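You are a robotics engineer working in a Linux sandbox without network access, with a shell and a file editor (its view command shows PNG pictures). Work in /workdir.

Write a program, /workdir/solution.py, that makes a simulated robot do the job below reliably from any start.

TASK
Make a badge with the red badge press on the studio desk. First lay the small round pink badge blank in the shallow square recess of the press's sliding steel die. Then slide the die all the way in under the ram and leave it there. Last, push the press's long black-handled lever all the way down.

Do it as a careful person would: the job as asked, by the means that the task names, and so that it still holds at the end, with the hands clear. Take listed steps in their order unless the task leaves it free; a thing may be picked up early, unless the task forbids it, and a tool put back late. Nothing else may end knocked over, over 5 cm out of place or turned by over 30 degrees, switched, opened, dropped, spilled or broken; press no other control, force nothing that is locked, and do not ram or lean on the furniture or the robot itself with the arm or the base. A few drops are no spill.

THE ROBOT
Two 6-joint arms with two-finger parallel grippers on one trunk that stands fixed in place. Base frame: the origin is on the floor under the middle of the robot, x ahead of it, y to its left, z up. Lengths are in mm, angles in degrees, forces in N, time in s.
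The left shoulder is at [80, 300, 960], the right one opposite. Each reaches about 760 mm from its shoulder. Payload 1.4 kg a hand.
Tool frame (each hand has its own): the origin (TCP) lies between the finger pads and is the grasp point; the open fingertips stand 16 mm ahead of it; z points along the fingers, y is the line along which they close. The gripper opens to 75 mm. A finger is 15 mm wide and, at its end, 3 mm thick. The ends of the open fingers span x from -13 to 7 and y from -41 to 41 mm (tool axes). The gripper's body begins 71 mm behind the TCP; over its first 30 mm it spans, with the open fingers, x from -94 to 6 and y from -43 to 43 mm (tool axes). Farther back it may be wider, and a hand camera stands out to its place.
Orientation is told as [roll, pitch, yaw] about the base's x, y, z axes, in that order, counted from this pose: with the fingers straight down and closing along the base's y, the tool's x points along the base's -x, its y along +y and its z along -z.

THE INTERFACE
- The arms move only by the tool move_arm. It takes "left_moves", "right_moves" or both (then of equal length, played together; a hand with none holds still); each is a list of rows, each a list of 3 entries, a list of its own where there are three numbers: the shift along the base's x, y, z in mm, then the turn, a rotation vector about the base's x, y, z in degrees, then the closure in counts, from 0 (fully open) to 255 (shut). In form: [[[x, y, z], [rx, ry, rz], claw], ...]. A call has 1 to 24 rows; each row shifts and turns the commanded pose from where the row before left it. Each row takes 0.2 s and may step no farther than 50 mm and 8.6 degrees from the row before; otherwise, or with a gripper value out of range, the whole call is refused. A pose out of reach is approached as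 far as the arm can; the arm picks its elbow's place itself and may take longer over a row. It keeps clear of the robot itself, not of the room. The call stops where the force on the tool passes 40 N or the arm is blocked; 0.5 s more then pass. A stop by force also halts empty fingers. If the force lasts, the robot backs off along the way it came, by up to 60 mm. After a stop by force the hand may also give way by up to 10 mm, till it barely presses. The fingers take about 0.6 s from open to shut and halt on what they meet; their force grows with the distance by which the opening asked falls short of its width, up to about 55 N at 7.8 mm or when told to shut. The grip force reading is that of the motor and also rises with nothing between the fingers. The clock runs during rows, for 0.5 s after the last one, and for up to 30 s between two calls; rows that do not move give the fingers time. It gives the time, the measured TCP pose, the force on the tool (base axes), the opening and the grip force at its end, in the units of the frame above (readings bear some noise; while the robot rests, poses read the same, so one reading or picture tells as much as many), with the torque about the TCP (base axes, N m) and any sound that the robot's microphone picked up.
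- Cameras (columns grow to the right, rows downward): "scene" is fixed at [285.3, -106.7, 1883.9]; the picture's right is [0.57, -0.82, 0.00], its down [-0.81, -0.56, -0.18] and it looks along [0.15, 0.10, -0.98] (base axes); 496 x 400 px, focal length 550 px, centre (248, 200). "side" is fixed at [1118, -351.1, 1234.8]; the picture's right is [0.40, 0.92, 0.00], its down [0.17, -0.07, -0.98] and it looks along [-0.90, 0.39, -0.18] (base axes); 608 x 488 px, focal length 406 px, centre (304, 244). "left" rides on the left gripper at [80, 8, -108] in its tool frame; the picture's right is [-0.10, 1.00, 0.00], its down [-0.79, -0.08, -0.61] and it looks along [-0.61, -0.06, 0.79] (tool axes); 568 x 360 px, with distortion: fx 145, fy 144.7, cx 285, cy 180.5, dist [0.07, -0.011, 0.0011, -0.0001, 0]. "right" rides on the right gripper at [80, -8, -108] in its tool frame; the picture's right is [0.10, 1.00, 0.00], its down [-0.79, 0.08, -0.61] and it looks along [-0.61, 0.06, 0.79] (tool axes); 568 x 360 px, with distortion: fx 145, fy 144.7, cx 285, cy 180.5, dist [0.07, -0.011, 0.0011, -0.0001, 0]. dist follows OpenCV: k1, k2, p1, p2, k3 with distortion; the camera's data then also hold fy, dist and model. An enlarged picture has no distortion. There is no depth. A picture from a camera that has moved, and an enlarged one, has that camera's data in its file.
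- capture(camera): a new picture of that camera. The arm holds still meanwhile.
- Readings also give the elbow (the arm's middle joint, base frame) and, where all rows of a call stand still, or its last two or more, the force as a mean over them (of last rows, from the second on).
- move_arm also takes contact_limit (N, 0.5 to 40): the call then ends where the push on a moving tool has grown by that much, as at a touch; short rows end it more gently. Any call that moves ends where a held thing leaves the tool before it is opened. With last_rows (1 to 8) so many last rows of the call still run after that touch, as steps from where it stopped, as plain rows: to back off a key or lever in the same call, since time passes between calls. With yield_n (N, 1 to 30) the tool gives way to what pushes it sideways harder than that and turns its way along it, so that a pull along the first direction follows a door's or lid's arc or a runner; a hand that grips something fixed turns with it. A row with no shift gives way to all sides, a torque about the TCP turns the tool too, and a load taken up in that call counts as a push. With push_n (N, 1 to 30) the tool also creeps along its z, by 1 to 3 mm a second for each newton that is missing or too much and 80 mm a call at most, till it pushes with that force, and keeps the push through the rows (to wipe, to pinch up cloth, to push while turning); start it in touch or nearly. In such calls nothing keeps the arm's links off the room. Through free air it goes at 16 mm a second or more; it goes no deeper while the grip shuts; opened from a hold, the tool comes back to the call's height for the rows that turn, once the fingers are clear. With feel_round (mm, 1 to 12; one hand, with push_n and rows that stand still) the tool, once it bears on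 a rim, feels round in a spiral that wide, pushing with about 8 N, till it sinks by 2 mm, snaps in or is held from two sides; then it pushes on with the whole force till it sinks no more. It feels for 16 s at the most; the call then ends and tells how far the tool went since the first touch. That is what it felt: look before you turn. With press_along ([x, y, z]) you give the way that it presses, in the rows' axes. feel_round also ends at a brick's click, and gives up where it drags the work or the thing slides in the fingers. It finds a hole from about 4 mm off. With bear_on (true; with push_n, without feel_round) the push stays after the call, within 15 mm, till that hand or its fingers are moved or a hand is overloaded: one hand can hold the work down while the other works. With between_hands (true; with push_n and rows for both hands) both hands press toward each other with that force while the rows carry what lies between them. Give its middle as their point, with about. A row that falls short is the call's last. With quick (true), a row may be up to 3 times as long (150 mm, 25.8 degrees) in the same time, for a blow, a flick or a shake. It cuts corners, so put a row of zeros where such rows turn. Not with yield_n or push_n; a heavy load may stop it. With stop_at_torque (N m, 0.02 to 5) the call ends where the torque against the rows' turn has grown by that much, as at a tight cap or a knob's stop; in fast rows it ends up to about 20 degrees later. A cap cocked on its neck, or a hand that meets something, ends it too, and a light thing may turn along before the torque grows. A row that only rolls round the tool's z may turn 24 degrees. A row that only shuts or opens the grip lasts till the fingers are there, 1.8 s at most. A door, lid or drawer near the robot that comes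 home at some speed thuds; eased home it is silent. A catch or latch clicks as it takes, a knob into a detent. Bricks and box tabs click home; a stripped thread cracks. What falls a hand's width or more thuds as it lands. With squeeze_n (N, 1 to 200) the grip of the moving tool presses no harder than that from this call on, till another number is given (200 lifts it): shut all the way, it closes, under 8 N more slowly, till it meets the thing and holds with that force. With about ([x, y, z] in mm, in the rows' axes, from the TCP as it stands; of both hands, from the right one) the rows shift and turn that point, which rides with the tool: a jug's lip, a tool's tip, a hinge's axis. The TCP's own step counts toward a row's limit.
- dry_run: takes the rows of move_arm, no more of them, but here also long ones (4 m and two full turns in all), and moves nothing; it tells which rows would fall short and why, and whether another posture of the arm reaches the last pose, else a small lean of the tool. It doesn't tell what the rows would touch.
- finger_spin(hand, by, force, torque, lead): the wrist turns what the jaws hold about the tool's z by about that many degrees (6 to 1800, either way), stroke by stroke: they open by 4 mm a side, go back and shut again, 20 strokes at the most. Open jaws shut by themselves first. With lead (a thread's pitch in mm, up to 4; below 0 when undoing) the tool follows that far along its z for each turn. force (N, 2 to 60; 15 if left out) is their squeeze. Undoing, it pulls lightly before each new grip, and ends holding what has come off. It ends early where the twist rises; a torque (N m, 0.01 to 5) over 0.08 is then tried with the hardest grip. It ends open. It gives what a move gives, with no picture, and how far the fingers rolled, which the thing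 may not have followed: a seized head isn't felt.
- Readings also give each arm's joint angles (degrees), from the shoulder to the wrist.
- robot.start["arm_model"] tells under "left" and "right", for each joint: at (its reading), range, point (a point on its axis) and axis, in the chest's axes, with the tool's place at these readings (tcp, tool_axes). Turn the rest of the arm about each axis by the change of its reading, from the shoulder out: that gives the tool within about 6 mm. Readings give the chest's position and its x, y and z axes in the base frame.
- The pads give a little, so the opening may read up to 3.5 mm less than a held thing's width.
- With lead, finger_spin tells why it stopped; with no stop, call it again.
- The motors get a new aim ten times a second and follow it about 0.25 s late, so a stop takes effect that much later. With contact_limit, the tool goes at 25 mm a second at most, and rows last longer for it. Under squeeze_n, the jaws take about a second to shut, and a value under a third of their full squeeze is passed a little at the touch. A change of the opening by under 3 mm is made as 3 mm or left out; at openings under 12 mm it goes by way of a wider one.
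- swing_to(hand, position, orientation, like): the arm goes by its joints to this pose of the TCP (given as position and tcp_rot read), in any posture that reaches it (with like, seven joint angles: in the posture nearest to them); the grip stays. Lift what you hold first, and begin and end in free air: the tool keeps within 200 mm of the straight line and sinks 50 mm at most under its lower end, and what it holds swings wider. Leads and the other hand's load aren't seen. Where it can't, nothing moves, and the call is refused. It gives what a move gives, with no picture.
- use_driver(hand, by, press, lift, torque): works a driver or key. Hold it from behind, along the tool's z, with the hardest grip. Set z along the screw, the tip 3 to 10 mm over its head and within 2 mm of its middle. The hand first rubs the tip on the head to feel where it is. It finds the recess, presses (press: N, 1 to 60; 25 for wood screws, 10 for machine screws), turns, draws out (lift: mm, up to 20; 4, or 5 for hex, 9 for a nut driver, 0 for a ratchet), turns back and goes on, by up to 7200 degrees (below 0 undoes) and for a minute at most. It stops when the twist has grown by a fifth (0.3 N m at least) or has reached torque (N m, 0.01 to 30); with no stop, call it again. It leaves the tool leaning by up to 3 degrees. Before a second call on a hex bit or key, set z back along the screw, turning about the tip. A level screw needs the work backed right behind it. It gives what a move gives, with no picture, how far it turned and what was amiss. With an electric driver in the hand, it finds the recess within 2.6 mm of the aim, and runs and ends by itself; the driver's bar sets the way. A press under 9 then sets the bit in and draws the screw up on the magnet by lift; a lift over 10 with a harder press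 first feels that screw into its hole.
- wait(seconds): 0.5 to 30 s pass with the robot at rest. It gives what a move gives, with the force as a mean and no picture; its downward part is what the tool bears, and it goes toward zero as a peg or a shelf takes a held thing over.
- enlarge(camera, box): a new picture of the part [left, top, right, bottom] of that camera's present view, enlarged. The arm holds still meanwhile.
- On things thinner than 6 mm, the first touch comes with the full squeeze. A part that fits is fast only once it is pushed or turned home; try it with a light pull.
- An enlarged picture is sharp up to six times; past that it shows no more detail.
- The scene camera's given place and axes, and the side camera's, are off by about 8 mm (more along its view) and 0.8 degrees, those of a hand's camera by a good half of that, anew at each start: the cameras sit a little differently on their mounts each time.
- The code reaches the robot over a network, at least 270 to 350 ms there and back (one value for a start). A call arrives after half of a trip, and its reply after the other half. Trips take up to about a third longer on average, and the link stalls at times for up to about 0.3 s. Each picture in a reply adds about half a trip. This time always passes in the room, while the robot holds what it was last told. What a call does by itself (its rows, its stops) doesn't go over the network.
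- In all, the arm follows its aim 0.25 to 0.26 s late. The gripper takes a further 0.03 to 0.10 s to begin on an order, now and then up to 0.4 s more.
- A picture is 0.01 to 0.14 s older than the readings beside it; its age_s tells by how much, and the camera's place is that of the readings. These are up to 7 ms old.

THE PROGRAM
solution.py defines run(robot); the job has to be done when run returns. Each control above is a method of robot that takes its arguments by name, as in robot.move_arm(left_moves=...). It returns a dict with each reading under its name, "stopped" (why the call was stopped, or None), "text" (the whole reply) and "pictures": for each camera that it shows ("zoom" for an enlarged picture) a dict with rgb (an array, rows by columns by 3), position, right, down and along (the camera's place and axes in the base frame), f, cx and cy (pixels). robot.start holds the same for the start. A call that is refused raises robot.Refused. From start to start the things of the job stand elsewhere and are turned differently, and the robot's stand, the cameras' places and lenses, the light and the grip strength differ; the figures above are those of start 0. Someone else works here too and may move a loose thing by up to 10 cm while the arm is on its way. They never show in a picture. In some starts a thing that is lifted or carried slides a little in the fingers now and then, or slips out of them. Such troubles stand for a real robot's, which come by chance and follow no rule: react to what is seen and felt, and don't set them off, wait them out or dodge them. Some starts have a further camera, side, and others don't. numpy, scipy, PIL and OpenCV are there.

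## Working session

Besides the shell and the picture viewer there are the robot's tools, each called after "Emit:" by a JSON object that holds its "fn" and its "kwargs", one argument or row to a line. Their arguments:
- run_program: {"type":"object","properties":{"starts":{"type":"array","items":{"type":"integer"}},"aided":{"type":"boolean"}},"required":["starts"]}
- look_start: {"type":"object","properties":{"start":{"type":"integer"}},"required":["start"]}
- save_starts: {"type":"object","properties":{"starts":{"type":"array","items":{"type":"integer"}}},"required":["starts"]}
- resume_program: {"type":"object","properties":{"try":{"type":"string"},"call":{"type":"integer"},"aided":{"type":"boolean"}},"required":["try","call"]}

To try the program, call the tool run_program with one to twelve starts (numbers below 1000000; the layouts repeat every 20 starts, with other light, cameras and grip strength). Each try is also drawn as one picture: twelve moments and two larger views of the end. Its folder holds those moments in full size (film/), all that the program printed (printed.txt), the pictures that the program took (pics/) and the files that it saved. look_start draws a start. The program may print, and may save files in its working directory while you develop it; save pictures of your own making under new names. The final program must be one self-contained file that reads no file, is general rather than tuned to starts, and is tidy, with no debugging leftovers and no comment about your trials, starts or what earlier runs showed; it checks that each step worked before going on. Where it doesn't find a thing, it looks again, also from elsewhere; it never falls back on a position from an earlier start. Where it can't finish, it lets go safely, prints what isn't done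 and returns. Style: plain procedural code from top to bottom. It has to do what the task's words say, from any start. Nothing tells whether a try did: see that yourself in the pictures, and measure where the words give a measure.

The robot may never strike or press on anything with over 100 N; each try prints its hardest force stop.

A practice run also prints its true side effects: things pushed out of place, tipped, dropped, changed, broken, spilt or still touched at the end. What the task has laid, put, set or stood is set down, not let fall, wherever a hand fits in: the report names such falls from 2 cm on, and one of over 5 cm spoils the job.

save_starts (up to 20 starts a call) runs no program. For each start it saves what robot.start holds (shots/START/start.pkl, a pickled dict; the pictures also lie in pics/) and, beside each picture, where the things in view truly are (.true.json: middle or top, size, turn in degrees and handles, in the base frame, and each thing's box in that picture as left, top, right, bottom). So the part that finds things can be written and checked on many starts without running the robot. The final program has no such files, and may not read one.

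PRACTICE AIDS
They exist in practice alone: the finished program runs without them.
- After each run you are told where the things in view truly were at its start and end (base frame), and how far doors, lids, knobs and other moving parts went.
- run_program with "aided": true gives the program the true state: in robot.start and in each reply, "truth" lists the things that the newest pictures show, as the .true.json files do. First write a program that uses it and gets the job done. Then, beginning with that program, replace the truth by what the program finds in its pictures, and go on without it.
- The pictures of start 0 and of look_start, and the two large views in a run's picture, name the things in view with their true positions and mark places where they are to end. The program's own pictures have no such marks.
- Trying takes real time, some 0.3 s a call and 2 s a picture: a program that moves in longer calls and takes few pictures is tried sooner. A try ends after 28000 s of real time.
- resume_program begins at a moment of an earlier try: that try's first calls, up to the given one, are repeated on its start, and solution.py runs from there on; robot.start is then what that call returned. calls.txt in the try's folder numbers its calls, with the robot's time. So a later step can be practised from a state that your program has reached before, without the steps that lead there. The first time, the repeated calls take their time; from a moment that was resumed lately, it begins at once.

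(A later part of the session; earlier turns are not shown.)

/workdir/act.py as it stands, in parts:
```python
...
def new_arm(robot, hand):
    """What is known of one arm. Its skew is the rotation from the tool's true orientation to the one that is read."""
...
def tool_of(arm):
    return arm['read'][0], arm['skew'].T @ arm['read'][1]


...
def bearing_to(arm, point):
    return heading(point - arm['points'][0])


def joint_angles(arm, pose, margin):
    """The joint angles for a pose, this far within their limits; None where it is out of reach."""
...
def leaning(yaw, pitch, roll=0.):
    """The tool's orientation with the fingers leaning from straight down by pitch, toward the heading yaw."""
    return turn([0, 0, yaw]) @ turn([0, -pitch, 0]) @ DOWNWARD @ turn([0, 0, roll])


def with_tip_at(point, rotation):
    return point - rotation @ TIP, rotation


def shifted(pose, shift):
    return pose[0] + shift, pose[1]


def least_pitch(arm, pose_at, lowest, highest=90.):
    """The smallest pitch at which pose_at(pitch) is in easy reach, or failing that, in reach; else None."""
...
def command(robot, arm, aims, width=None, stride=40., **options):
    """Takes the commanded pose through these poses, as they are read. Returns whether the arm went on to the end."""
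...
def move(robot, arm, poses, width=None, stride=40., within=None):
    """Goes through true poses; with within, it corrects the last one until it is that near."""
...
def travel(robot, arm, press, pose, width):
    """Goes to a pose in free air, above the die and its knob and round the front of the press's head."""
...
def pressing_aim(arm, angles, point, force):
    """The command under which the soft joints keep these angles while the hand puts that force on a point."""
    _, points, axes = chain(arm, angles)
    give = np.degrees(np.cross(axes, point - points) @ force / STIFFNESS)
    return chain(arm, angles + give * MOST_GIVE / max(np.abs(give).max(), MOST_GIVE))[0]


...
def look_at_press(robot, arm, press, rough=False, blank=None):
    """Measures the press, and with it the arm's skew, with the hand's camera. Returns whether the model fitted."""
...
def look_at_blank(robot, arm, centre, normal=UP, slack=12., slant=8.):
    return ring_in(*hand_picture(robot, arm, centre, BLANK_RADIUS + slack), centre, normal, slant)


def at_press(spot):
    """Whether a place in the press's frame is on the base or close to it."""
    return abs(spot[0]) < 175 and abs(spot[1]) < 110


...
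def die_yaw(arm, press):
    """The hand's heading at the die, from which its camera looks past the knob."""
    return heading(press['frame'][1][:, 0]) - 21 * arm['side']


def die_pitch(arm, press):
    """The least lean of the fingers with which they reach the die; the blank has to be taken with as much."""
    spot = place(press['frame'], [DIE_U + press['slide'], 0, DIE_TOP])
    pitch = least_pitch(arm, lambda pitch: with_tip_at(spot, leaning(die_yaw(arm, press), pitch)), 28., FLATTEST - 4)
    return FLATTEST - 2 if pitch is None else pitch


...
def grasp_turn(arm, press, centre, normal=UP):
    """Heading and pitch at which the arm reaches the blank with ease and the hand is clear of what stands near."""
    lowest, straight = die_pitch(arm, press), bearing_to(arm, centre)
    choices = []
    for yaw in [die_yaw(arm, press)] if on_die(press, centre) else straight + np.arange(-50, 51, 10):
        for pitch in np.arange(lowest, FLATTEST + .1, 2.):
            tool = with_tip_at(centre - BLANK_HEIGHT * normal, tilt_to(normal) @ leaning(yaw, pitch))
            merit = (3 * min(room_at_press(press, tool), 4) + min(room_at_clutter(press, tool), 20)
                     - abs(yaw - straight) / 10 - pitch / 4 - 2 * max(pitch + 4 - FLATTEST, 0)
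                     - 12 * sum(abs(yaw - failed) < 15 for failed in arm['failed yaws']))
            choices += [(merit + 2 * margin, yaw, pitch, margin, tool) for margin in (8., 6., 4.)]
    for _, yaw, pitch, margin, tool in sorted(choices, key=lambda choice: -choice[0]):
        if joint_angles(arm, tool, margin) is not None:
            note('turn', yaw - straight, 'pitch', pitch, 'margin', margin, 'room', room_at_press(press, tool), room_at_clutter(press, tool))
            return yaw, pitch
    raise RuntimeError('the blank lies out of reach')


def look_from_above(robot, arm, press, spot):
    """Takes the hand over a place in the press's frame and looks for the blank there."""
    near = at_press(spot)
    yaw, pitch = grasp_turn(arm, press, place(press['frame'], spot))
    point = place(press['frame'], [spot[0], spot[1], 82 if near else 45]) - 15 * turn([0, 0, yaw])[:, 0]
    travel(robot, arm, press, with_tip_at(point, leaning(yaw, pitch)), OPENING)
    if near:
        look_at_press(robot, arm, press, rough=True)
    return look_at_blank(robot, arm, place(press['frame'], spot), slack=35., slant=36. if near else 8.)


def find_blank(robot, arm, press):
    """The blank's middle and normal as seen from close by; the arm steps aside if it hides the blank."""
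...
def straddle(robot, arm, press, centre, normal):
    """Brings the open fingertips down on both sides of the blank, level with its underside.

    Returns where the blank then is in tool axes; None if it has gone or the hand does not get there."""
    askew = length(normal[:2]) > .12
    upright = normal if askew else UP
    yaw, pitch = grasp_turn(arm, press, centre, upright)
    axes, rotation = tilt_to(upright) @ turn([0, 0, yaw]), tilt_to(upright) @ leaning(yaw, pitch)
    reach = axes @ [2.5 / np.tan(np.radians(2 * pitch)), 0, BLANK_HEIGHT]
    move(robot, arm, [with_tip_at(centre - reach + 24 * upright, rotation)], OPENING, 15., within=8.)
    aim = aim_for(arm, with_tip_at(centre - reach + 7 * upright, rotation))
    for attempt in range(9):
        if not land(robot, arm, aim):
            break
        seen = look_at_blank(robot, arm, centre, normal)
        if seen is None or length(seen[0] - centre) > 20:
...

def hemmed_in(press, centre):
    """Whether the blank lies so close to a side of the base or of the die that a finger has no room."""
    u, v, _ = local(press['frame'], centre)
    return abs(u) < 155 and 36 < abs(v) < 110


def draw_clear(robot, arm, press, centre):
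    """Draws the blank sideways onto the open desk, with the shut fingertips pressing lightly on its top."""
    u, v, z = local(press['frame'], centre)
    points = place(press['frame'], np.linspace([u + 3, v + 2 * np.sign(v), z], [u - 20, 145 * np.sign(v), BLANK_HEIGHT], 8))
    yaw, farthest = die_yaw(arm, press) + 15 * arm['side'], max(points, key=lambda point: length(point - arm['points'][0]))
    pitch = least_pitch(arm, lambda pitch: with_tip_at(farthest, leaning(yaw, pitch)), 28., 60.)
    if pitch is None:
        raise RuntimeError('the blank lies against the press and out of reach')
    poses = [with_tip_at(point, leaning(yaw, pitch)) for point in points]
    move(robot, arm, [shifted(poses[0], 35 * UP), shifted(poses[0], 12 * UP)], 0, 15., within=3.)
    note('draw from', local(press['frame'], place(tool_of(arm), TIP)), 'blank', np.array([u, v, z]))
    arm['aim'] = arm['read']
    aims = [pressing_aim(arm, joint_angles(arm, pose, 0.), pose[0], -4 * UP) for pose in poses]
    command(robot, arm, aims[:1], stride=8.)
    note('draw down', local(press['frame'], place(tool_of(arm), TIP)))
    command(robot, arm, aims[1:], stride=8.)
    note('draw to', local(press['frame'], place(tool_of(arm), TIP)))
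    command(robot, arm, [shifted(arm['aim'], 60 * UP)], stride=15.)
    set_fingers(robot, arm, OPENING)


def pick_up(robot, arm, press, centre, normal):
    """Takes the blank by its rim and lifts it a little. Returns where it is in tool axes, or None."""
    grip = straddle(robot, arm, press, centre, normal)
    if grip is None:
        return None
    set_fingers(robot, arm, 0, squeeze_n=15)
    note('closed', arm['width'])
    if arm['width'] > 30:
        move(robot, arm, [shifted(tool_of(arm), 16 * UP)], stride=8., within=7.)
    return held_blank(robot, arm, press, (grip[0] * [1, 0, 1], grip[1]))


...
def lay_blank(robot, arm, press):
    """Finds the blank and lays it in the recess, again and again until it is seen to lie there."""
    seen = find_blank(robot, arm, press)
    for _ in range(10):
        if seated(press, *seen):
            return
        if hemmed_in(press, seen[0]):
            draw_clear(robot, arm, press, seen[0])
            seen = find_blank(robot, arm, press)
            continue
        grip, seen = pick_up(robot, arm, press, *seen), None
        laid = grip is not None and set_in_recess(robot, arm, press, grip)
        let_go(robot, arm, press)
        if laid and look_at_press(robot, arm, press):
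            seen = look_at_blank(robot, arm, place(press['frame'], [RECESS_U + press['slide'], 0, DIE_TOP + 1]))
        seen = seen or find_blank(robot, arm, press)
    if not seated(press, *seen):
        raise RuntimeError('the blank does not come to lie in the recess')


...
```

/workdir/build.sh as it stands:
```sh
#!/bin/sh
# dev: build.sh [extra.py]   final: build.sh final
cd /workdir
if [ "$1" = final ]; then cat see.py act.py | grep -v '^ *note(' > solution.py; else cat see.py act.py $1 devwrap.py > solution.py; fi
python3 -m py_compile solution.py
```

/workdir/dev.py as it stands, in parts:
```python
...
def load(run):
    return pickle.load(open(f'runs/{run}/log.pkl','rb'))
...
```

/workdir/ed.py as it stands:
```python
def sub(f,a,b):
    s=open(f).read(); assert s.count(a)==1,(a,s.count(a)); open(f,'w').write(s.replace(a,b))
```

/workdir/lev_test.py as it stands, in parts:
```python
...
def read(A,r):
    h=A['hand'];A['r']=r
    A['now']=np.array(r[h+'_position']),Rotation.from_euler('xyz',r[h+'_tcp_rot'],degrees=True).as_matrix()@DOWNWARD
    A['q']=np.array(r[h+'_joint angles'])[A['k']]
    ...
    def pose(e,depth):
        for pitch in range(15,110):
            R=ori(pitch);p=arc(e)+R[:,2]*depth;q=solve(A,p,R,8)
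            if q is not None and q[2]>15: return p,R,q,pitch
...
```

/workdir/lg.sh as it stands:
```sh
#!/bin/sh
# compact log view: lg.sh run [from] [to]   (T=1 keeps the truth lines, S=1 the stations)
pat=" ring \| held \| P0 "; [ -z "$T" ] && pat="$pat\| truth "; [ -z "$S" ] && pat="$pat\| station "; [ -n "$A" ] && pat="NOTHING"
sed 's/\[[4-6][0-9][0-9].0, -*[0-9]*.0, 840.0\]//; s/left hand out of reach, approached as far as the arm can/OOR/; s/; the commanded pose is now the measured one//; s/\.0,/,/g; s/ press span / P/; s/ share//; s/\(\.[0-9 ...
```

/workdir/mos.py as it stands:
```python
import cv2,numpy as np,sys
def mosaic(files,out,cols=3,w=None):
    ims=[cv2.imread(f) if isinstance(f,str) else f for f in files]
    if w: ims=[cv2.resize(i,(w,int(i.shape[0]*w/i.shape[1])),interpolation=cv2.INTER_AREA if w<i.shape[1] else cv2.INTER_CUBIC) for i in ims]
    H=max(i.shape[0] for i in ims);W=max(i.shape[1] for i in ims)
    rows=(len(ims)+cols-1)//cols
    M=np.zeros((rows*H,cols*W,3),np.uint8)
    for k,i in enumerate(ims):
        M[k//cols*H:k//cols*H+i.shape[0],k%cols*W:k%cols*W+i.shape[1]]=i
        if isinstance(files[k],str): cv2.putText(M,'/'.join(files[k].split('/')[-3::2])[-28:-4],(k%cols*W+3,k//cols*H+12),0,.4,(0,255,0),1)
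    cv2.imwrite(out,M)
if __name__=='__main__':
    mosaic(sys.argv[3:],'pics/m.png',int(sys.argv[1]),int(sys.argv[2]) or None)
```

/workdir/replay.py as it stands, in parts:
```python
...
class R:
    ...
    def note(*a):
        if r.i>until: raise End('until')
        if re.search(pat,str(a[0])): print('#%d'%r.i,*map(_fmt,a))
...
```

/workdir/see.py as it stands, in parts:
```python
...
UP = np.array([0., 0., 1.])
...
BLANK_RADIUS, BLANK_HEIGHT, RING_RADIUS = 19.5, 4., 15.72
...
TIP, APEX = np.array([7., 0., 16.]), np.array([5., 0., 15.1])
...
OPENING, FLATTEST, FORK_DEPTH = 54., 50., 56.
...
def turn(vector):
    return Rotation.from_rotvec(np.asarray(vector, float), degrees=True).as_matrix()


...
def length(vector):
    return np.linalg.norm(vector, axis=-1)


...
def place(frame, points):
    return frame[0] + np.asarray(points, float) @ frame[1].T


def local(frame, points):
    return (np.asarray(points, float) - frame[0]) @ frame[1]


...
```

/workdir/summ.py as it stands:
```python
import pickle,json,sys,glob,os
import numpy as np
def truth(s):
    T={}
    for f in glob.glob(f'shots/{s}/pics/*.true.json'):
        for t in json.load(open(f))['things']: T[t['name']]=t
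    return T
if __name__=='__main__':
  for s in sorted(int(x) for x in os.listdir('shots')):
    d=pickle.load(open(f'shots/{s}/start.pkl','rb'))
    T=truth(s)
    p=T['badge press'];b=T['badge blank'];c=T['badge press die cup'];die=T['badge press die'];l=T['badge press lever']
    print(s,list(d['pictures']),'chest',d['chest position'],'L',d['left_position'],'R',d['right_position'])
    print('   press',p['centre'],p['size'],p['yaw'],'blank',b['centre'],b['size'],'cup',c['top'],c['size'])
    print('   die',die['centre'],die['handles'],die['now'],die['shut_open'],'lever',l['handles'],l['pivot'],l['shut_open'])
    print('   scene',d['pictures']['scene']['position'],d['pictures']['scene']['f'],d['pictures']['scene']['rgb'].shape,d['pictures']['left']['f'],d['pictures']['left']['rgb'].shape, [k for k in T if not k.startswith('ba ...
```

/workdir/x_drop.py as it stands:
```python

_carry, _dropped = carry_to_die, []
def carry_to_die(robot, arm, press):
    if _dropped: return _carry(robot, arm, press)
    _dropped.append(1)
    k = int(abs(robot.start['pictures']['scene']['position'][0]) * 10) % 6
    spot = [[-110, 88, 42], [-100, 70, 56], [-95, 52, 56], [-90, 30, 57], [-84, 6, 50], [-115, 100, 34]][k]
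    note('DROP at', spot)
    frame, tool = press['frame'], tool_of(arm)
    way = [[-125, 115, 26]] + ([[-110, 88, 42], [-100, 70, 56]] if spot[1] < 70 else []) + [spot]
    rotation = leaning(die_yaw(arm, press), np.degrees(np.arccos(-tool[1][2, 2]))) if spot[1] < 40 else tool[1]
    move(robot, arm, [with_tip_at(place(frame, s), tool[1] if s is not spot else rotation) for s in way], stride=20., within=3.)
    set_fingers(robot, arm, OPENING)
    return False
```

Emit:
{"fn": "run_program", "kwargs": {
  "starts": [251,222,237,208,227],
  "aided": true
}}

```text
start 251: the program ran to its end; ended at 434 s after 233 calls; force stops 0; side effects: badger die was not taken as far as it goes; picture: runs/033_start251/film.png
truly, at the start (base frame, mm): badge blank middle [628.0, 181.0, 747.0], turned 128.0 degrees; badge press die cup top [573.0, -78.0, 782.0], turned -135.0 degrees; badge press die middle [570.0, -75.0, 774.0], slid to 0.0 (shut 0.0, open 115.0); badge press lever middle [628.0, -133.0, 1084.0], turned to -0.0 degrees (shut 0.0, open 55.0); plectrum middle [425.0, -126.0, 746.0], turned -135.0 degrees; badge press ram middle [654.0, -159.0, 845.0], slid to 0.0 (shut 0.0, open 29.0); badge press middle [629.0, -134.0, 840.0], turned -135.0 degrees
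truly, at the end (base frame, mm): badge blank middle [604.0, -34.0, 769.0], turned 117.0 degrees; badge press die cup top [573.0, -78.0, 782.0], turned -135.0 degrees; badge press die middle [570.0, -75.0, 774.0], slid to 0.0 (shut 0.0, open 115.0); badge press lever middle [628.0, -133.0, 1084.0], turned to -0.0 degrees (shut 0.0, open 55.0); badge press ram middle [654.0, -159.0, 845.0], slid to 0.0 (shut 0.0, open 29.0); badge press middle [629.0, -134.0, 840.0], turned -135.0 degrees; plectrum middle [425.0, -126.0, 746.0], turned -135.0 degrees; keyboard pitch wheel middle [822.0, -56.0, 804.0], turned to -0.0 degrees (shut -40.0, open 40.0); keyboard modulation wheel middle [837.0, -71.0, 804.0], turned to -0.0 degrees (shut -40.0, open 40.0); c two key middle [855.0, -93.0, 798.0], slid to -0.0 (shut 0.0, open 9.0); d two key middle [867.0, -116.0, 798.0], slid to -0.0 (shut 0.0, open 9.0); c sharp two key middle [886.0, -81.0, 804.0], slid to -0.0 (shut 0.0, open 9.0); e two key middle [890.0, -129.0, 798.0], slid to -0.0 (shut 0.0, open 9.0); d sharp two key middle [902.0, -98.0, 804.0], slid to -0.0 (shut 0.0, open 9.0); f two key middle [904.0, -143.0, 798.0], slid to -0.0 (shut 0.0, open 9.0); g two key middle [917.0, -166.0, 798.0], slid to -0.0 (shut 0.0, open 9.0)
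truly, parts that move: badge press die slides from 0 (shut) to 115 (open) mm: 0 at the start, 0 to 0 on the way, 0 at the end; badge press lever turns from 0 (shut) to 55 (open) degrees: -0 at the start, -0 to -0 on the way, -0 at the end; badge press ram slides from 0 (shut) to 29 (open) mm: 0 at the start, 0 to 0 on the way, 0 at the end; keyboard pitch wheel turns from -40 (shut) to 40 (open) degrees: -0 at the start, -0 to -0 on the way, -0 at the end; keyboard modulation wheel turns from -40 (shut) to 40 (open) degrees: -0 at the start, -0 to -0 on the way, -0 at the end; c two key slides from 0 (shut) to 9 (open) mm: -0 at the start, -0 to -0 on the way, -0 at the end; d two key slides from 0 (shut) to 9 (open) mm: -0 at the start, -0 to -0 on the way, -0 at the end; c sharp two key slides from 0 (shut) to 9 (open) mm: -0 at the start, -0 to -0 on the way, -0 at the end
Not done: laying the blank in the recess, sliding the die in, pushing the lever down (the blank does not come to lie in the recess).

start 222: the program ran to its end; ended at 247 s after 125 calls; force stops 0; side effects: badger die was not taken as far as it goes; picture: runs/033_start222/film.png
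truly, at the start (base frame, mm): badge blank middle [405.0, 434.0, 747.0], turned 153.0 degrees; badge press die cup top [360.0, 300.0, 782.0], turned -90.0 degrees; badge press die middle [355.0, 300.0, 774.0], slid to 0.0 (shut 0.0, open 115.0); badge press lever middle [439.0, 300.0, 1084.0], turned to -0.0 degrees (shut 0.0, open 55.0); plectrum middle [290.0, 161.0, 746.0], turned -90.0 degrees; badge press ram middle [475.0, 300.0, 845.0], slid to 0.0 (shut 0.0, open 29.0); badge press middle [440.0, 300.0, 840.0], turned -90.0 degrees; keyboard pitch wheel middle [521.0, 492.0, 804.0], turned to -0.0 degrees (shut -40.0, open 40.0); keyboard modulation wheel middle [542.0, 492.0, 804.0], turned to -0.0 degrees (shut -40.0, open 40.0); c two key middle [570.0, 488.0, 798.0], slid to -0.0 (shut 0.0, open 9.0); d two key middle [595.0, 481.0, 798.0], slid to -0.0 (shut 0.0, open 9.0); c sharp two key middle [584.0, 519.0, 804.0], slid to -0.0 (shut 0.0, open 9.0); e two key middle [620.0, 488.0, 798.0], slid to -0.0 (shut 0.0, open 9.0); d sharp two key middle [607.0, 519.0, 804.0], slid to -0.0 (shut 0.0, open 9.0); f two key middle [641.0, 488.0, 798.0], slid to -0.0 (shut 0.0, open 9.0); g two key middle [666.0, 481.0, 798.0], slid to -0.0 (shut 0.0, open 9.0)
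truly, at the end (base frame, mm): badge blank middle [351.0, 395.0, 747.0], turned -137.0 degrees; badge press die cup top [360.0, 300.0, 782.0], turned -90.0 degrees; badge press die middle [355.0, 300.0, 774.0], slid to 0.0 (shut 0.0, open 115.0); badge press lever middle [439.0, 300.0, 1084.0], turned to -0.0 degrees (shut 0.0, open 55.0); badge press ram middle [475.0, 300.0, 845.0], slid to 0.0 (shut 0.0, open 29.0); badge press middle [440.0, 300.0, 840.0], turned -90.0 degrees; plectrum middle [290.0, 161.0, 746.0], turned -90.0 degrees; keyboard pitch wheel middle [521.0, 492.0, 804.0], turned to -0.0 degrees (shut -40.0, open 40.0); keyboard modulation wheel middle [542.0, 492.0, 804.0], turned to -0.0 degrees (shut -40.0, open 40.0); c two key middle [570.0, 488.0, 798.0], slid to -0.0 (shut 0.0, open 9.0); d two key middle [595.0, 481.0, 798.0], slid to -0.0 (shut 0.0, open 9.0); c sharp two key middle [584.0, 519.0, 804.0], slid to -0.0 (shut 0.0, open 9.0); e two key middle [620.0, 488.0, 798.0], slid to -0.0 (shut 0.0, open 9.0); d sharp two key middle [607.0, 519.0, 804.0], slid to -0.0 (shut 0.0, open 9.0); f two key middle [641.0, 488.0, 798.0], slid to -0.0 (shut 0.0, open 9.0); g two key middle [666.0, 481.0, 798.0], slid to -0.0 (shut 0.0, open 9.0)
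truly, parts that move: badge press die slides from 0 (shut) to 115 (open) mm: 0 at the start, 0 to 0 on the way, 0 at the end; badge press lever turns from 0 (shut) to 55 (open) degrees: -0 at the start, -0 to -0 on the way, -0 at the end; badge press ram slides from 0 (shut) to 29 (open) mm: 0 at the start, 0 to 0 on the way, 0 at the end; keyboard pitch wheel turns from -40 (shut) to 40 (open) degrees: -0 at the start, -0 to -0 on the way, -0 at the end; keyboard modulation wheel turns from -40 (shut) to 40 (open) degrees: -0 at the start, -0 to -0 on the way, -0 at the end; c two key slides from 0 (shut) to 9 (open) mm: -0 at the start, -0 to -0 on the way, -0 at the end; d two key slides from 0 (shut) to 9 (open) mm: -0 at the start, -0 to -0 on the way, -0 at the end; c sharp two key slides from 0 (shut) to 9 (open) mm: -0 at the start, -0 to -0 on the way, -0 at the end
Not done: laying the blank in the recess, sliding the die in, pushing the lever down (the blank was not found).

start 237: the program ran to its end; ended at 753 s after 403 calls; force stops 0; side effects: badger die was not taken as far as it goes; picture: runs/033_start237/film.png
truly, at the start (base frame, mm): badge blank middle [605.0, 119.0, 747.0], turned -177.0 degrees; badge press die cup top [573.0, -78.0, 782.0], turned -135.0 degrees; badge press die middle [570.0, -75.0, 774.0], slid to 0.0 (shut 0.0, open 115.0); badge press lever middle [628.0, -133.0, 1084.0], turned to -0.0 degrees (shut 0.0, open 55.0); plectrum middle [425.0, -126.0, 746.0], turned -135.0 degrees; badge press ram middle [654.0, -159.0, 845.0], slid to 0.0 (shut 0.0, open 29.0); badge press middle [629.0, -134.0, 840.0], turned -135.0 degrees
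truly, at the end (base frame, mm): badge blank middle [605.0, 6.0, 758.0], turned 173.0 degrees; badge press die cup top [573.0, -78.0, 782.0], turned -135.0 degrees; badge press die middle [570.0, -75.0, 774.0], slid to 0.0 (shut 0.0, open 115.0); badge press lever middle [628.0, -133.0, 1084.0], turned to -0.0 degrees (shut 0.0, open 55.0); badge press ram middle [654.0, -159.0, 845.0], slid to 0.0 (shut 0.0, open 29.0); badge press middle [629.0, -134.0, 840.0], turned -135.0 degrees; plectrum middle [425.0, -126.0, 746.0], turned -135.0 degrees; keyboard pitch wheel middle [822.0, -56.0, 804.0], turned to -0.0 degrees (shut -40.0, open 40.0); keyboard modulation wheel middle [837.0, -71.0, 804.0], turned to -0.0 degrees (shut -40.0, open 40.0); c two key middle [855.0, -93.0, 798.0], slid to -0.0 (shut 0.0, open 9.0); d two key middle [867.0, -116.0, 798.0], slid to -0.0 (shut 0.0, open 9.0); c sharp two key middle [886.0, -81.0, 804.0], slid to -0.0 (shut 0.0, open 9.0); d sharp two key middle [902.0, -98.0, 804.0], slid to -0.0 (shut 0.0, open 9.0); e two key middle [890.0, -129.0, 798.0], slid to -0.0 (shut 0.0, open 9.0); speaker wedge middle [863.0, 254.0, 781.0], turned -14.0 degrees; f two key middle [904.0, -143.0, 798.0], slid to -0.0 (shut 0.0, open 9.0)
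truly, parts that move: badge press die slides from 0 (shut) to 115 (open) mm: 0 at the start, 0 to 0 on the way, 0 at the end; badge press lever turns from 0 (shut) to 55 (open) degrees: -0 at the start, -0 to -0 on the way, -0 at the end; badge press ram slides from 0 (shut) to 29 (open) mm: 0 at the start, 0 to 0 on the way, 0 at the end; keyboard pitch wheel turns from -40 (shut) to 40 (open) degrees: -0 at the start, -0 to -0 on the way, -0 at the end; keyboard modulation wheel turns from -40 (shut) to 40 (open) degrees: -0 at the start, -0 to -0 on the way, -0 at the end; c two key slides from 0 (shut) to 9 (open) mm: -0 at the start, -0 to -0 on the way, -0 at the end; d two key slides from 0 (shut) to 9 (open) mm: -0 at the start, -0 to -0 on the way, -0 at the end; c sharp two key slides from 0 (shut) to 9 (open) mm: -0 at the start, -0 to -0 on the way, -0 at the end
Not done: laying the blank in the recess, sliding the die in, pushing the lever down (the blank does not come to lie in the recess).

start 208: the program ran to its end; ended at 197 s after 124 calls; force stops 0; side effects: badger die was not taken as far as it goes; picture: runs/033_start208/film.png
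truly, at the start (base frame, mm): badge blank middle [468.0, -18.0, 747.0], turned -36.0 degrees; badge press die cup top [502.0, -148.0, 782.0], turned -135.0 degrees; badge press die middle [499.0, -145.0, 774.0], slid to 0.0 (shut 0.0, open 115.0); badge press lever middle [558.0, -204.0, 1084.0], turned to -0.0 degrees (shut 0.0, open 55.0); plectrum middle [354.0, -197.0, 746.0], turned -135.0 degrees; badge press ram middle [583.0, -230.0, 845.0], slid to 0.0 (shut 0.0, open 29.0); badge press middle [559.0, -205.0, 840.0], turned -135.0 degrees; keyboard pitch wheel middle [752.0, -127.0, 804.0], turned to -0.0 degrees (shut -40.0, open 40.0); keyboard modulation wheel middle [767.0, -141.0, 804.0], turned to -0.0 degrees (shut -40.0, open 40.0); c two key middle [784.0, -164.0, 798.0], slid to -0.0 (shut 0.0, open 9.0); near monitor speaker middle [799.0, 209.0, 960.0], turned -14.0 degrees; d two key middle [796.0, -187.0, 798.0], slid to -0.0 (shut 0.0, open 9.0); speaker wedge middle [793.0, 183.0, 781.0], turned -14.0 degrees; e two key middle [819.0, -199.0, 798.0], slid to -0.0 (shut 0.0, open 9.0); c sharp two key middle [815.0, -152.0, 804.0], slid to -0.0 (shut 0.0, open 9.0)
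truly, at the end (base frame, mm): badge blank middle [622.0, -100.0, 747.0], turned 11.0 degrees; badge press die cup top [502.0, -148.0, 782.0], turned -135.0 degrees; badge press die middle [499.0, -145.0, 774.0], slid to 0.0 (shut 0.0, open 115.0); badge press lever middle [558.0, -204.0, 1084.0], turned to -0.0 degrees (shut 0.0, open 55.0); badge press ram middle [583.0, -230.0, 845.0], slid to 0.0 (shut 0.0, open 29.0); badge press middle [559.0, -205.0, 840.0], turned -135.0 degrees; plectrum middle [354.0, -197.0, 746.0], turned -135.0 degrees; keyboard pitch wheel middle [752.0, -127.0, 804.0], turned to -0.0 degrees (shut -40.0, open 40.0); keyboard modulation wheel middle [767.0, -141.0, 804.0], turned to -0.0 degrees (shut -40.0, open 40.0); c two key middle [784.0, -164.0, 798.0], slid to -0.0 (shut 0.0, open 9.0); d two key middle [796.0, -187.0, 798.0], slid to -0.0 (shut 0.0, open 9.0); c sharp two key middle [815.0, -152.0, 804.0], slid to -0.0 (shut 0.0, open 9.0); e two key middle [819.0, -199.0, 798.0], slid to -0.0 (shut 0.0, open 9.0); d sharp two key middle [832.0, -168.0, 804.0], slid to -0.0 (shut 0.0, open 9.0); f two key middle [834.0, -214.0, 798.0], slid to -0.0 (shut 0.0, open 9.0); speaker wedge middle [793.0, 183.0, 781.0], turned -14.0 degrees
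truly, parts that move: badge press die slides from 0 (shut) to 115 (open) mm: 0 at the start, 0 to 0 on the way, 0 at the end; badge press lever turns from 0 (shut) to 55 (open) degrees: -0 at the start, -0 to -0 on the way, -0 at the end; badge press ram slides from 0 (shut) to 29 (open) mm: 0 at the start, 0 to 0 on the way, 0 at the end; keyboard pitch wheel turns from -40 (shut) to 40 (open) degrees: -0 at the start, -0 to -0 on the way, -0 at the end; keyboard modulation wheel turns from -40 (shut) to 40 (open) degrees: -0 at the start, -0 to -0 on the way, -0 at the end; c two key slides from 0 (shut) to 9 (open) mm: -0 at the start, -0 to -0 on the way, -0 at the end; d two key slides from 0 (shut) to 9 (open) mm: -0 at the start, -0 to -0 on the way, -0 at the end; e two key slides from 0 (shut) to 9 (open) mm: -0 at the start, -0 to -0 on the way, -0 at the end
Not done: laying the blank in the recess, sliding the die in, pushing the lever down (the blank lies out of reach).

start 227: the program ran to its end; ended at 226 s after 144 calls; force stops 0; side effects: none; picture: runs/033_start227/film.png
truly, at the start (base frame, mm): badge blank middle [556.0, 105.0, 747.0], turned -167.0 degrees; badge press die cup top [467.0, -113.0, 782.0], turned -135.0 degrees; badge press die middle [463.0, -110.0, 774.0], slid to 0.0 (shut 0.0, open 115.0); badge press lever middle [522.0, -169.0, 1084.0], turned to -0.0 degrees (shut 0.0, open 55.0); badge press ram middle [548.0, -194.0, 845.0], slid to 0.0 (shut 0.0, open 29.0); badge press middle [523.0, -170.0, 840.0], turned -135.0 degrees; plectrum middle [319.0, -162.0, 746.0], turned -135.0 degrees; near monitor speaker middle [764.0, 244.0, 960.0], turned -14.0 degrees; speaker wedge middle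 [757.0, 218.0, 781.0], turned -14.0 degrees; keyboard pitch wheel middle [716.0, -91.0, 804.0], turned to -0.0 degrees (shut -40.0, open 40.0); keyboard modulation wheel middle [731.0, -106.0, 804.0], turned to -0.0 degrees (shut -40.0, open 40.0); c two key middle [748.0, -129.0, 798.0], slid to -0.0 (shut 0.0, open 9.0); d two key middle [761.0, -152.0, 798.0], slid to -0.0 (shut 0.0, open 9.0); space bar middle [732.0, -509.0, 764.0], slid to -0.0 (shut 0.0, open 2.0); e two key middle [784.0, -164.0, 798.0], slid to -0.0 (shut 0.0, open 9.0); f two key middle [798.0, -178.0, 798.0], slid to -0.0 (shut 0.0, open 9.0)
truly, at the end (base frame, mm): badge blank middle [549.0, -195.0, 784.0], turned 127.0 degrees; badge press die cup top [548.0, -195.0, 782.0], turned -135.0 degrees; badge press die middle [545.0, -191.0, 774.0], slid to 115.0 (shut 0.0, open 115.0); badge press lever middle [522.0, -169.0, 1084.0], turned to -0.0 degrees (shut 0.0, open 55.0); badge press ram middle [548.0, -195.0, 845.0], slid to 0.0 (shut 0.0, open 29.0); badge press middle [523.0, -170.0, 840.0], turned -135.0 degrees; plectrum middle [319.0, -162.0, 746.0], turned -135.0 degrees; keyboard pitch wheel middle [716.0, -91.0, 804.0], turned to -0.0 degrees (shut -40.0, open 40.0); keyboard modulation wheel middle [731.0, -106.0, 804.0], turned to -0.0 degrees (shut -40.0, open 40.0); c two key middle [748.0, -129.0, 798.0], slid to -0.0 (shut 0.0, open 9.0)
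truly, parts that move: badge press die slides from 0 (shut) to 115 (open) mm: 0 at the start, 0 to 115 on the way, 115 at the end; badge press lever turns from 0 (shut) to 55 (open) degrees: -0 at the start, -0 to 51.2 on the way, -0 at the end; badge press ram slides from 0 (shut) to 29 (open) mm: 0 at the start, 0 to 27 on the way, 0 at the end; keyboard pitch wheel turns from -40 (shut) to 40 (open) degrees: -0 at the start, -0 to -0 on the way, -0 at the end; keyboard modulation wheel turns from -40 (shut) to 40 (open) degrees: -0 at the start, -0 to -0 on the way, -0 at the end; c two key slides from 0 (shut) to 9 (open) mm: -0 at the start, -0 to -0 on the way, -0 at the end; d two key slides from 0 (shut) to 9 (open) mm: -0 at the start, -0 to -0 on the way, -0 at the end; space bar slides from 0 (shut) to 2 (open) mm: -0 at the start, -0 to -0 on the way, -0 at the end
Done: the blank lies in the recess, the die is in and the lever has been all the way down.
```

```bash
cd /workdir && for s in 251 237 222 208; do echo == $s; n=$(grep DROP runs/033_start$s/out.txt | cut -d' ' -f1 | tr -d '#'); T=1 ./lg.sh 033_start$s $n 999 | grep -v 'afar\| turn \|travel' | cut -c1-100 | head -24; done
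```

```text
== 251
#28 DROP at [-95, 52, 56]
#29   truth 47.1 [602, -34, 819.0] 0 0.0 -0.0 
#30   truth 48.2 [600, -34, 801.0] 1 0.0 -0.0 
#31   truth 49.8 [604, -33, 768.0] 16 0.0 -0.0 
#56 seat [-9.8 55.2 -15.3] tilt 15.60
#59 draw from [-85.2 58.8 38.1] blank [-89.6 55.2 25.6]
#60 draw down [-91.9 56.7 21.1]
#61 draw to [-110.1 104.5 -3.7]
#74 seat [-9.7 54.8 -15.2] tilt 15.83
#77 draw from [-86.6 56.6 36.0] blank [-89.5 54.8 25.7]
#78 draw down [-93.5 59.7 20.7]
#79   truth 141.7 [604, -34, 769.0] 17 0.0 -0.0 
#79 draw to [-111.9 109.0 -3.7]
#92 seat [-9.4 53.9 -15.1] tilt 16.30
#95 draw from [-86.0 56.1 37.4] blank [-89.3 53.9 25.7]
#96 draw down [-91.6 59.7 20.4]
#97 draw to [-108.6 105.0 -4.1]
#110 seat [-9.4 53.9 -15.1] tilt 16.32
#113 draw from [-85.8 55.3 36.0] blank [-89.2 53.9 25.8]
#114 draw down [-90.8 58.7 20.3]
#115 draw to [-110.4 106.8 -4.4]
#128 seat [-9.3 53.9 -15.0] tilt 16.38
#130 draw from [-86.1 55.1 36.7] blank [-89.1 53.9 25.9]
#131 draw down [-90.2 58.6 20.7]
== 237
#32 DROP at [-110, 88, 42]
#33   truth 50.1 [612, 5, 803.0] 3 0.0 -0.0 
#34   truth 51.2 [608, 6, 789.0] 0 0.0 -0.0 
#35   truth 52.5 [609, 7, 757.0] 31 0.0 -0.0 
#52 seat [-34.2 87.6 -27.2] tilt 29.80
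#56 draw from [-112.7 89.1 22.1] blank [-114.2 87.6 13.7]
#57 draw down [-119.6 90.1 9.4]
#58   truth 94.9 [609, 9, 756.0] 30 0.0 -0.0 
#58 draw to [-141.5 131.7 -1.5]
#74 seat [-36.1 88.7 -27.5] tilt 28.83
#76 draw from [-113.7 90.1 22.6] blank [-116.2 88.7 13.3]
#77 draw down [-119.8 100.9 3.4]
#78   truth 132.4 [607, 8, 757.0] 34 0.0 -0.0 
#78 draw to [-134.8 123.1 -2.1]
#94 seat [-36.3 86.3 -26.7] tilt 31.62
#96 draw from [-113.4 87.8 26.1] blank [-116.2 86.3 14.2]
#97 draw down [-119.8 96.8 3.5]
#98   truth 173.3 [606, 6, 758.0] 38 0.0 -0.0 
#98 draw to [-132.0 116.4 -2.4]
#130   truth 233.4 [606, 6, 758.0] 38 0.0 -0.0 None
#135   truth 246.1 [606, 6, 758.0] 38 0.0 -0.0 
#141 seat [-35.6 83.8 -25.7] tilt 34.86
#143 draw from [-112.3 86.5 27.5] blank [-115.4 83.8 15.1]
#144   truth 261.0 [606, 8, 764.0] 68 0.0 -0.0 
== 222
#23 DROP at [-95, 52, 56]
#24   truth 36.9 [348, 354, 807.0] 1 0.0 -0.0 
#25   truth 38.0 [349, 352, 807.0] 1 0.0 -0.0 
#26   truth 39.0 [347, 351, 803.0] 1 0.0 -0.0 
#27   truth 40.3 [349, 354, 768.0] 16 0.0 -0.0 
#34 seat [-10.6 55.4 -15.5] tilt 15.63
#36 draw from [-88.3 56.6 35.8] blank [-91.8 55.4 25.3]
#37 draw down [-95.9 56.8 25.6]
#38   truth 58.5 [350, 354, 768.0] 16 0.0 -0.0 
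#38 draw to [-121.7 117.2 -0.4]
#45 seat [-9.7 55.3 -15.5] tilt 15.55
#47 draw from [-87.8 57.4 36.6] blank [-90.5 55.3 25.4]
#48 draw down [-93.4 55.5 26.1]
#49   truth 78.5 [351, 395, 747.0] 180 0.0 -0.0 
#49 draw to [-117.4 122.3 -0.0]
== 208
#42 DROP at [-100, 70, 56]
#43   truth 62.4 [539, -89, 818.0] 2 0.0 -0.0 
#44   truth 63.4 [536, -87, 801.0] 0 0.0 -0.0 
#45   truth 65.1 [536, -87, 763.0] 0 0.0 -0.0 
#53 seat [-20.2 68.1 -20.2] tilt 0.02
#56 draw from [-96.6 69.8 31.5] blank [-100.2 68.1 20.7]
#57 draw down [-101.9 68.8 19.5]
#58   truth 84.7 [549, -72, 756.0] 30 0.0 -0.0 
#58 draw to [-123.5 121.8 -1.1]
#73 seat [-20.3 88.7 -27.8] tilt 28.45
#77 draw from [-99.2 90.6 20.9] blank [-100.5 88.7 13.1]
#78 draw down [-102.2 91.3 12.6]
#79   truth 118.1 [551, -71, 756.0] 28 0.0 -0.0 
#79 draw to [-113.7 118.7 -1.6]
#118   truth 188.9 [594, -86, 752.0] 15 0.0 -0.0 
#123   truth 194.9 [622, -100, 747.0] 0 0.0 -0.0 
```

```bash
cd /workdir && A=1 ./lg.sh 033_start208 79 130 | cut -c1-90 | grep -v 'afar side\|afar scene'; cat > t37.py <<'EOF'
exec(open('dev.py').read())
class R: start=pickle.load(open('shots/0/start.pkl','rb'))
arm=new_arm(R,'left')
for pitch in(30,40,50,56,60,66):
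    out=[]
    for m in(8.,4.):
        out.append(max(d for d in range(300,800,5) if joint_angles(arm,with_tip_at(np.array([80+d*.9,300-d*.436,745]),leaning(-25.8,pitch)),m) is not None))
    print(pitch,out)
print([round(length((np.array(truth(s)['badge blank']['centre'])-arm['points'][0])[:2])) for s in range(20)])
EOF
python3 t37.py; grep -h truth runs/0[23]*/out.txt | head -0; for d in runs/02[3-6]_* runs/03*; do grep ' truth' $d/out.txt | awk -v d=$d 'NR==1{a=$4 $5} NR==3{b=$4 $5; if($6 ~ /747/ && $3<40) print d,a,b}'; done | awk '$2!=$3' | head -20
```

```text
#79   truth 118.1 [551, -71, 756.0] 28 0.0 -0.0 
#79 draw to [-113.7 118.7 -1.6]
#83 blank afar left [542.4 -128.1 755.3] 0.00
#84 blank afar left [798.2 -237.6 733.6] 0.00
#85 blank afar left [1016.8 -53.5 727.7] 0.17
#91 turn 50.0 pitch 42.0 margin 8.0 room 5.9 100.00
#93 travel [-136.7 55.3 98.5] miss [0.6 -0.0 -3.7] elbow 47.20
#94 P0 0.9 slide 0.0 shift [-5.6 5.7 -0.8] turn [1.7 1.2 0.1]
#95 ring [526.5 -63.1 765.0] [0.0 0.0] 0.00
#97 blank afar left [780.9 -501.4 739.7] 0.00
#98 blank afar left [487.0 -145.9 743.1] 0.25
#99 blank afar left [773.0 -270.1 691.9] 0.00
#108 travel [-591.8 176.0 155.0] miss [4.0 0.8 0.7] elbow 138.70
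#109 afar [566.8 -211.6 729.4] 0.99
#116 travel [-119.6 11.7 131.7] miss [-3.4 1.6 3.5] elbow 58.30
#117 P10 0.9 slide 0.1 shift [-2.6 0.2 14.7] turn [-1.2 -1.1 -0.1]
#117 turn 40.0 pitch 44.0 margin 8.0 room 3.9 100.00
#118   truth 188.9 [594, -86, 752.0] 15 0.0 -0.0 
#118 travel [-137.2 59.5 98.3] miss [-0.3 -1.4 -0.9] elbow 62.30
#119 P0 0.9 slide -0.0 shift [-3.6 4.1 -0.7] turn [1.1 1.0 0.2]
#120 ring [530.9 -63.4 761.9] [0.0 0.0] 0.00
#122 blank afar left [628.7 -97.5 748.5] 1.00
#123   truth 194.9 [622, -100, 747.0] 0 0.0 -0.0 
30 [580, 595]
40 [620, 635]
50 [660, 675]
56 [680, 695]
60 [690, 705]
66 [705, 720]
[559, 394, 370, 528, 490, 511, 564, 533, 517, 504, 420, 580, 582, 546, 408, 582, 501, 574, 560, 466]
runs/023_start11 [628.0,181.0, [629.0,182.0,
runs/024_start4 [513.0,114.0, [506.0,56.0,
runs/025_start13 [573.0,112.0, [524.0,188.0,
runs/025_start14 [438.0,146.0, [493.0,202.0,
runs/025_start16 [545.0,176.0, [580.0,136.0,
runs/026_start122 [405.0,434.0, [462.0,506.0,
runs/026_start123 [530.0,60.0, [605.0,67.0,
runs/026_start125 [549.0,150.0, [485.0,105.0,
runs/026_start128 [468.0,-18.0, [508.0,18.0,
runs/032_start206 [583.0,89.0, [650.0,152.0,
runs/032_start251 [628.0,181.0, [628.0,159.0,
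runs/033_start251 [628.0,181.0, [628.0,182.0,
```

```bash
cd /workdir && python3 - <<'EOF'
from ed import sub
s=open('act.py').read()
a,b=s.index('def hemmed_in'),s.index('def pick_up')
s=s[:a]+'''def hemmed_in(press, centre):
    """Whether the blank lies so close to a side of the base or of the die that a finger has no room."""
    u, v, _ = local(press['frame'], centre)
    return abs(u) < 155 and 44 < abs(v) < 110


def work_clear(robot, arm, press, centre, normal):
    """Works the blank toward the open desk with the shut fingertips, which press lightly down. Returns where it goes.

    A blank that lies flat is drawn by its top; one that leans on the press is pushed off by its raised edge."""
    spot = local(press['frame'], centre)
    side = np.sign(spot[1])
    if length(normal[:2]) < .12:
        start, end = spot + [4, 2 * side, 0], np.array([spot[0] - 45, side * max(abs(spot[1]), 145), BLANK_HEIGHT])
    else:
        across = min(abs(spot[1]) - 42, 23)
        way = np.array([np.sqrt(24 ** 2 - across ** 2), side * across, 0])
        start, end = spot - way + 3 * UP, spot + 1.2 * way
    points, yaw = place(press['frame'], np.linspace(start, end, 8)), die_yaw(arm, press) + 18 * arm['side']
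    farthest = max(points, key=lambda point: length(point - arm['points'][0]))
    pitch = least_pitch(arm, lambda pitch: with_tip_at(farthest, leaning(yaw, pitch)), 28., 66.)
    if pitch is None:
        raise RuntimeError('the blank lies out of reach')
    poses = [with_tip_at(point, leaning(yaw, pitch)) for point in points]
    move(robot, arm, [shifted(poses[0], 35 * UP), shifted(poses[0], 12 * UP)], 0, 15., within=2.)
    note('draw from', local(press['frame'], place(tool_of(arm), TIP)), 'for', start, 'blank', spot)
    arm['aim'] = arm['read']
    aims = [pressing_aim(arm, joint_angles(arm, pose, 0.), pose[0], -4 * UP) for pose in poses]
    command(robot, arm, aims[:1], stride=8.)
    note('draw down', local(press['frame'], place(tool_of(arm), TIP)))
    command(robot, arm, aims[1:], stride=8.)
    note('draw to', local(press['frame'], place(tool_of(arm), TIP)))
    command(robot, arm, [shifted(arm['aim'], 60 * UP)], stride=15.)
    return (spot + end) / 2


'''+s[b:]
open('act.py','w').write(s)
sub('act.py','''        if hemmed_in(press, seen[0]):
            draw_clear(robot, arm, press, seen[0])
            seen = find_blank(robot, arm, press)
            continue
''','''        if hemmed_in(press, seen[0]) or grasp_turn(arm, press, seen[0]) is None:
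            spot = work_clear(robot, arm, press, *seen)
            seen = look_from_above(robot, arm, press, spot) or find_blank(robot, arm, press)
            continue
''')
sub('act.py','''            return yaw, pitch
    raise RuntimeError('the blank lies out of reach')
''','''            return yaw, pitch
    return None
''')
sub('act.py','''    """Heading and pitch at which the arm reaches the blank with ease and the hand is clear of what stands near."""''',
'''    """Heading and pitch at which the arm reaches the blank with ease, clear of what stands near; None if none does."""''')
sub('act.py','''    near = at_press(spot)
    yaw, pitch = grasp_turn(arm, press, place(press['frame'], spot))
    point = place(press['frame'], [spot[0], spot[1], 82 if near else 45]) - 15 * turn([0, 0, yaw])[:, 0]
    travel(robot, arm, press, with_tip_at(point, leaning(yaw, pitch)), OPENING)
    if near:
        look_at_press(robot, arm, press, rough=True)
    return look_at_blank(robot, arm, place(press['frame'], spot), slack=35., slant=36. if near else 8.)
''','''    near, centre = at_press(spot), place(press['frame'], spot)
    if near:
        yaw, pitch = die_yaw(arm, press), die_pitch(arm, press)
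    else:
        yaw, pitch = grasp_turn(arm, press, centre) or (bearing_to(arm, centre), 60.)
    point = place(press['frame'], [spot[0], spot[1], 82 if near else 45]) - 15 * turn([0, 0, yaw])[:, 0]
    travel(robot, arm, press, with_tip_at(point, leaning(yaw, pitch)), OPENING)
    if near:
        look_at_press(robot, arm, press, rough=True)
    return look_at_blank(robot, arm, place(press['frame'], spot), slack=35., slant=36. if near else 8.)
''')
sub('act.py','''    askew = length(normal[:2]) > .12
    upright = normal if askew else UP
    yaw, pitch = grasp_turn(arm, press, centre, upright)
''','''    askew = length(normal[:2]) > .12
    upright = normal if askew else UP
    yaw, pitch = grasp_turn(arm, press, centre, upright) or grasp_turn(arm, press, centre)
''')
sub('act.py','''    for _ in range(10):
        if seated''','''    for _ in range(12):
        if seated''')
EOF
./build.sh x_drop.py && echo built
```

```text
built
```

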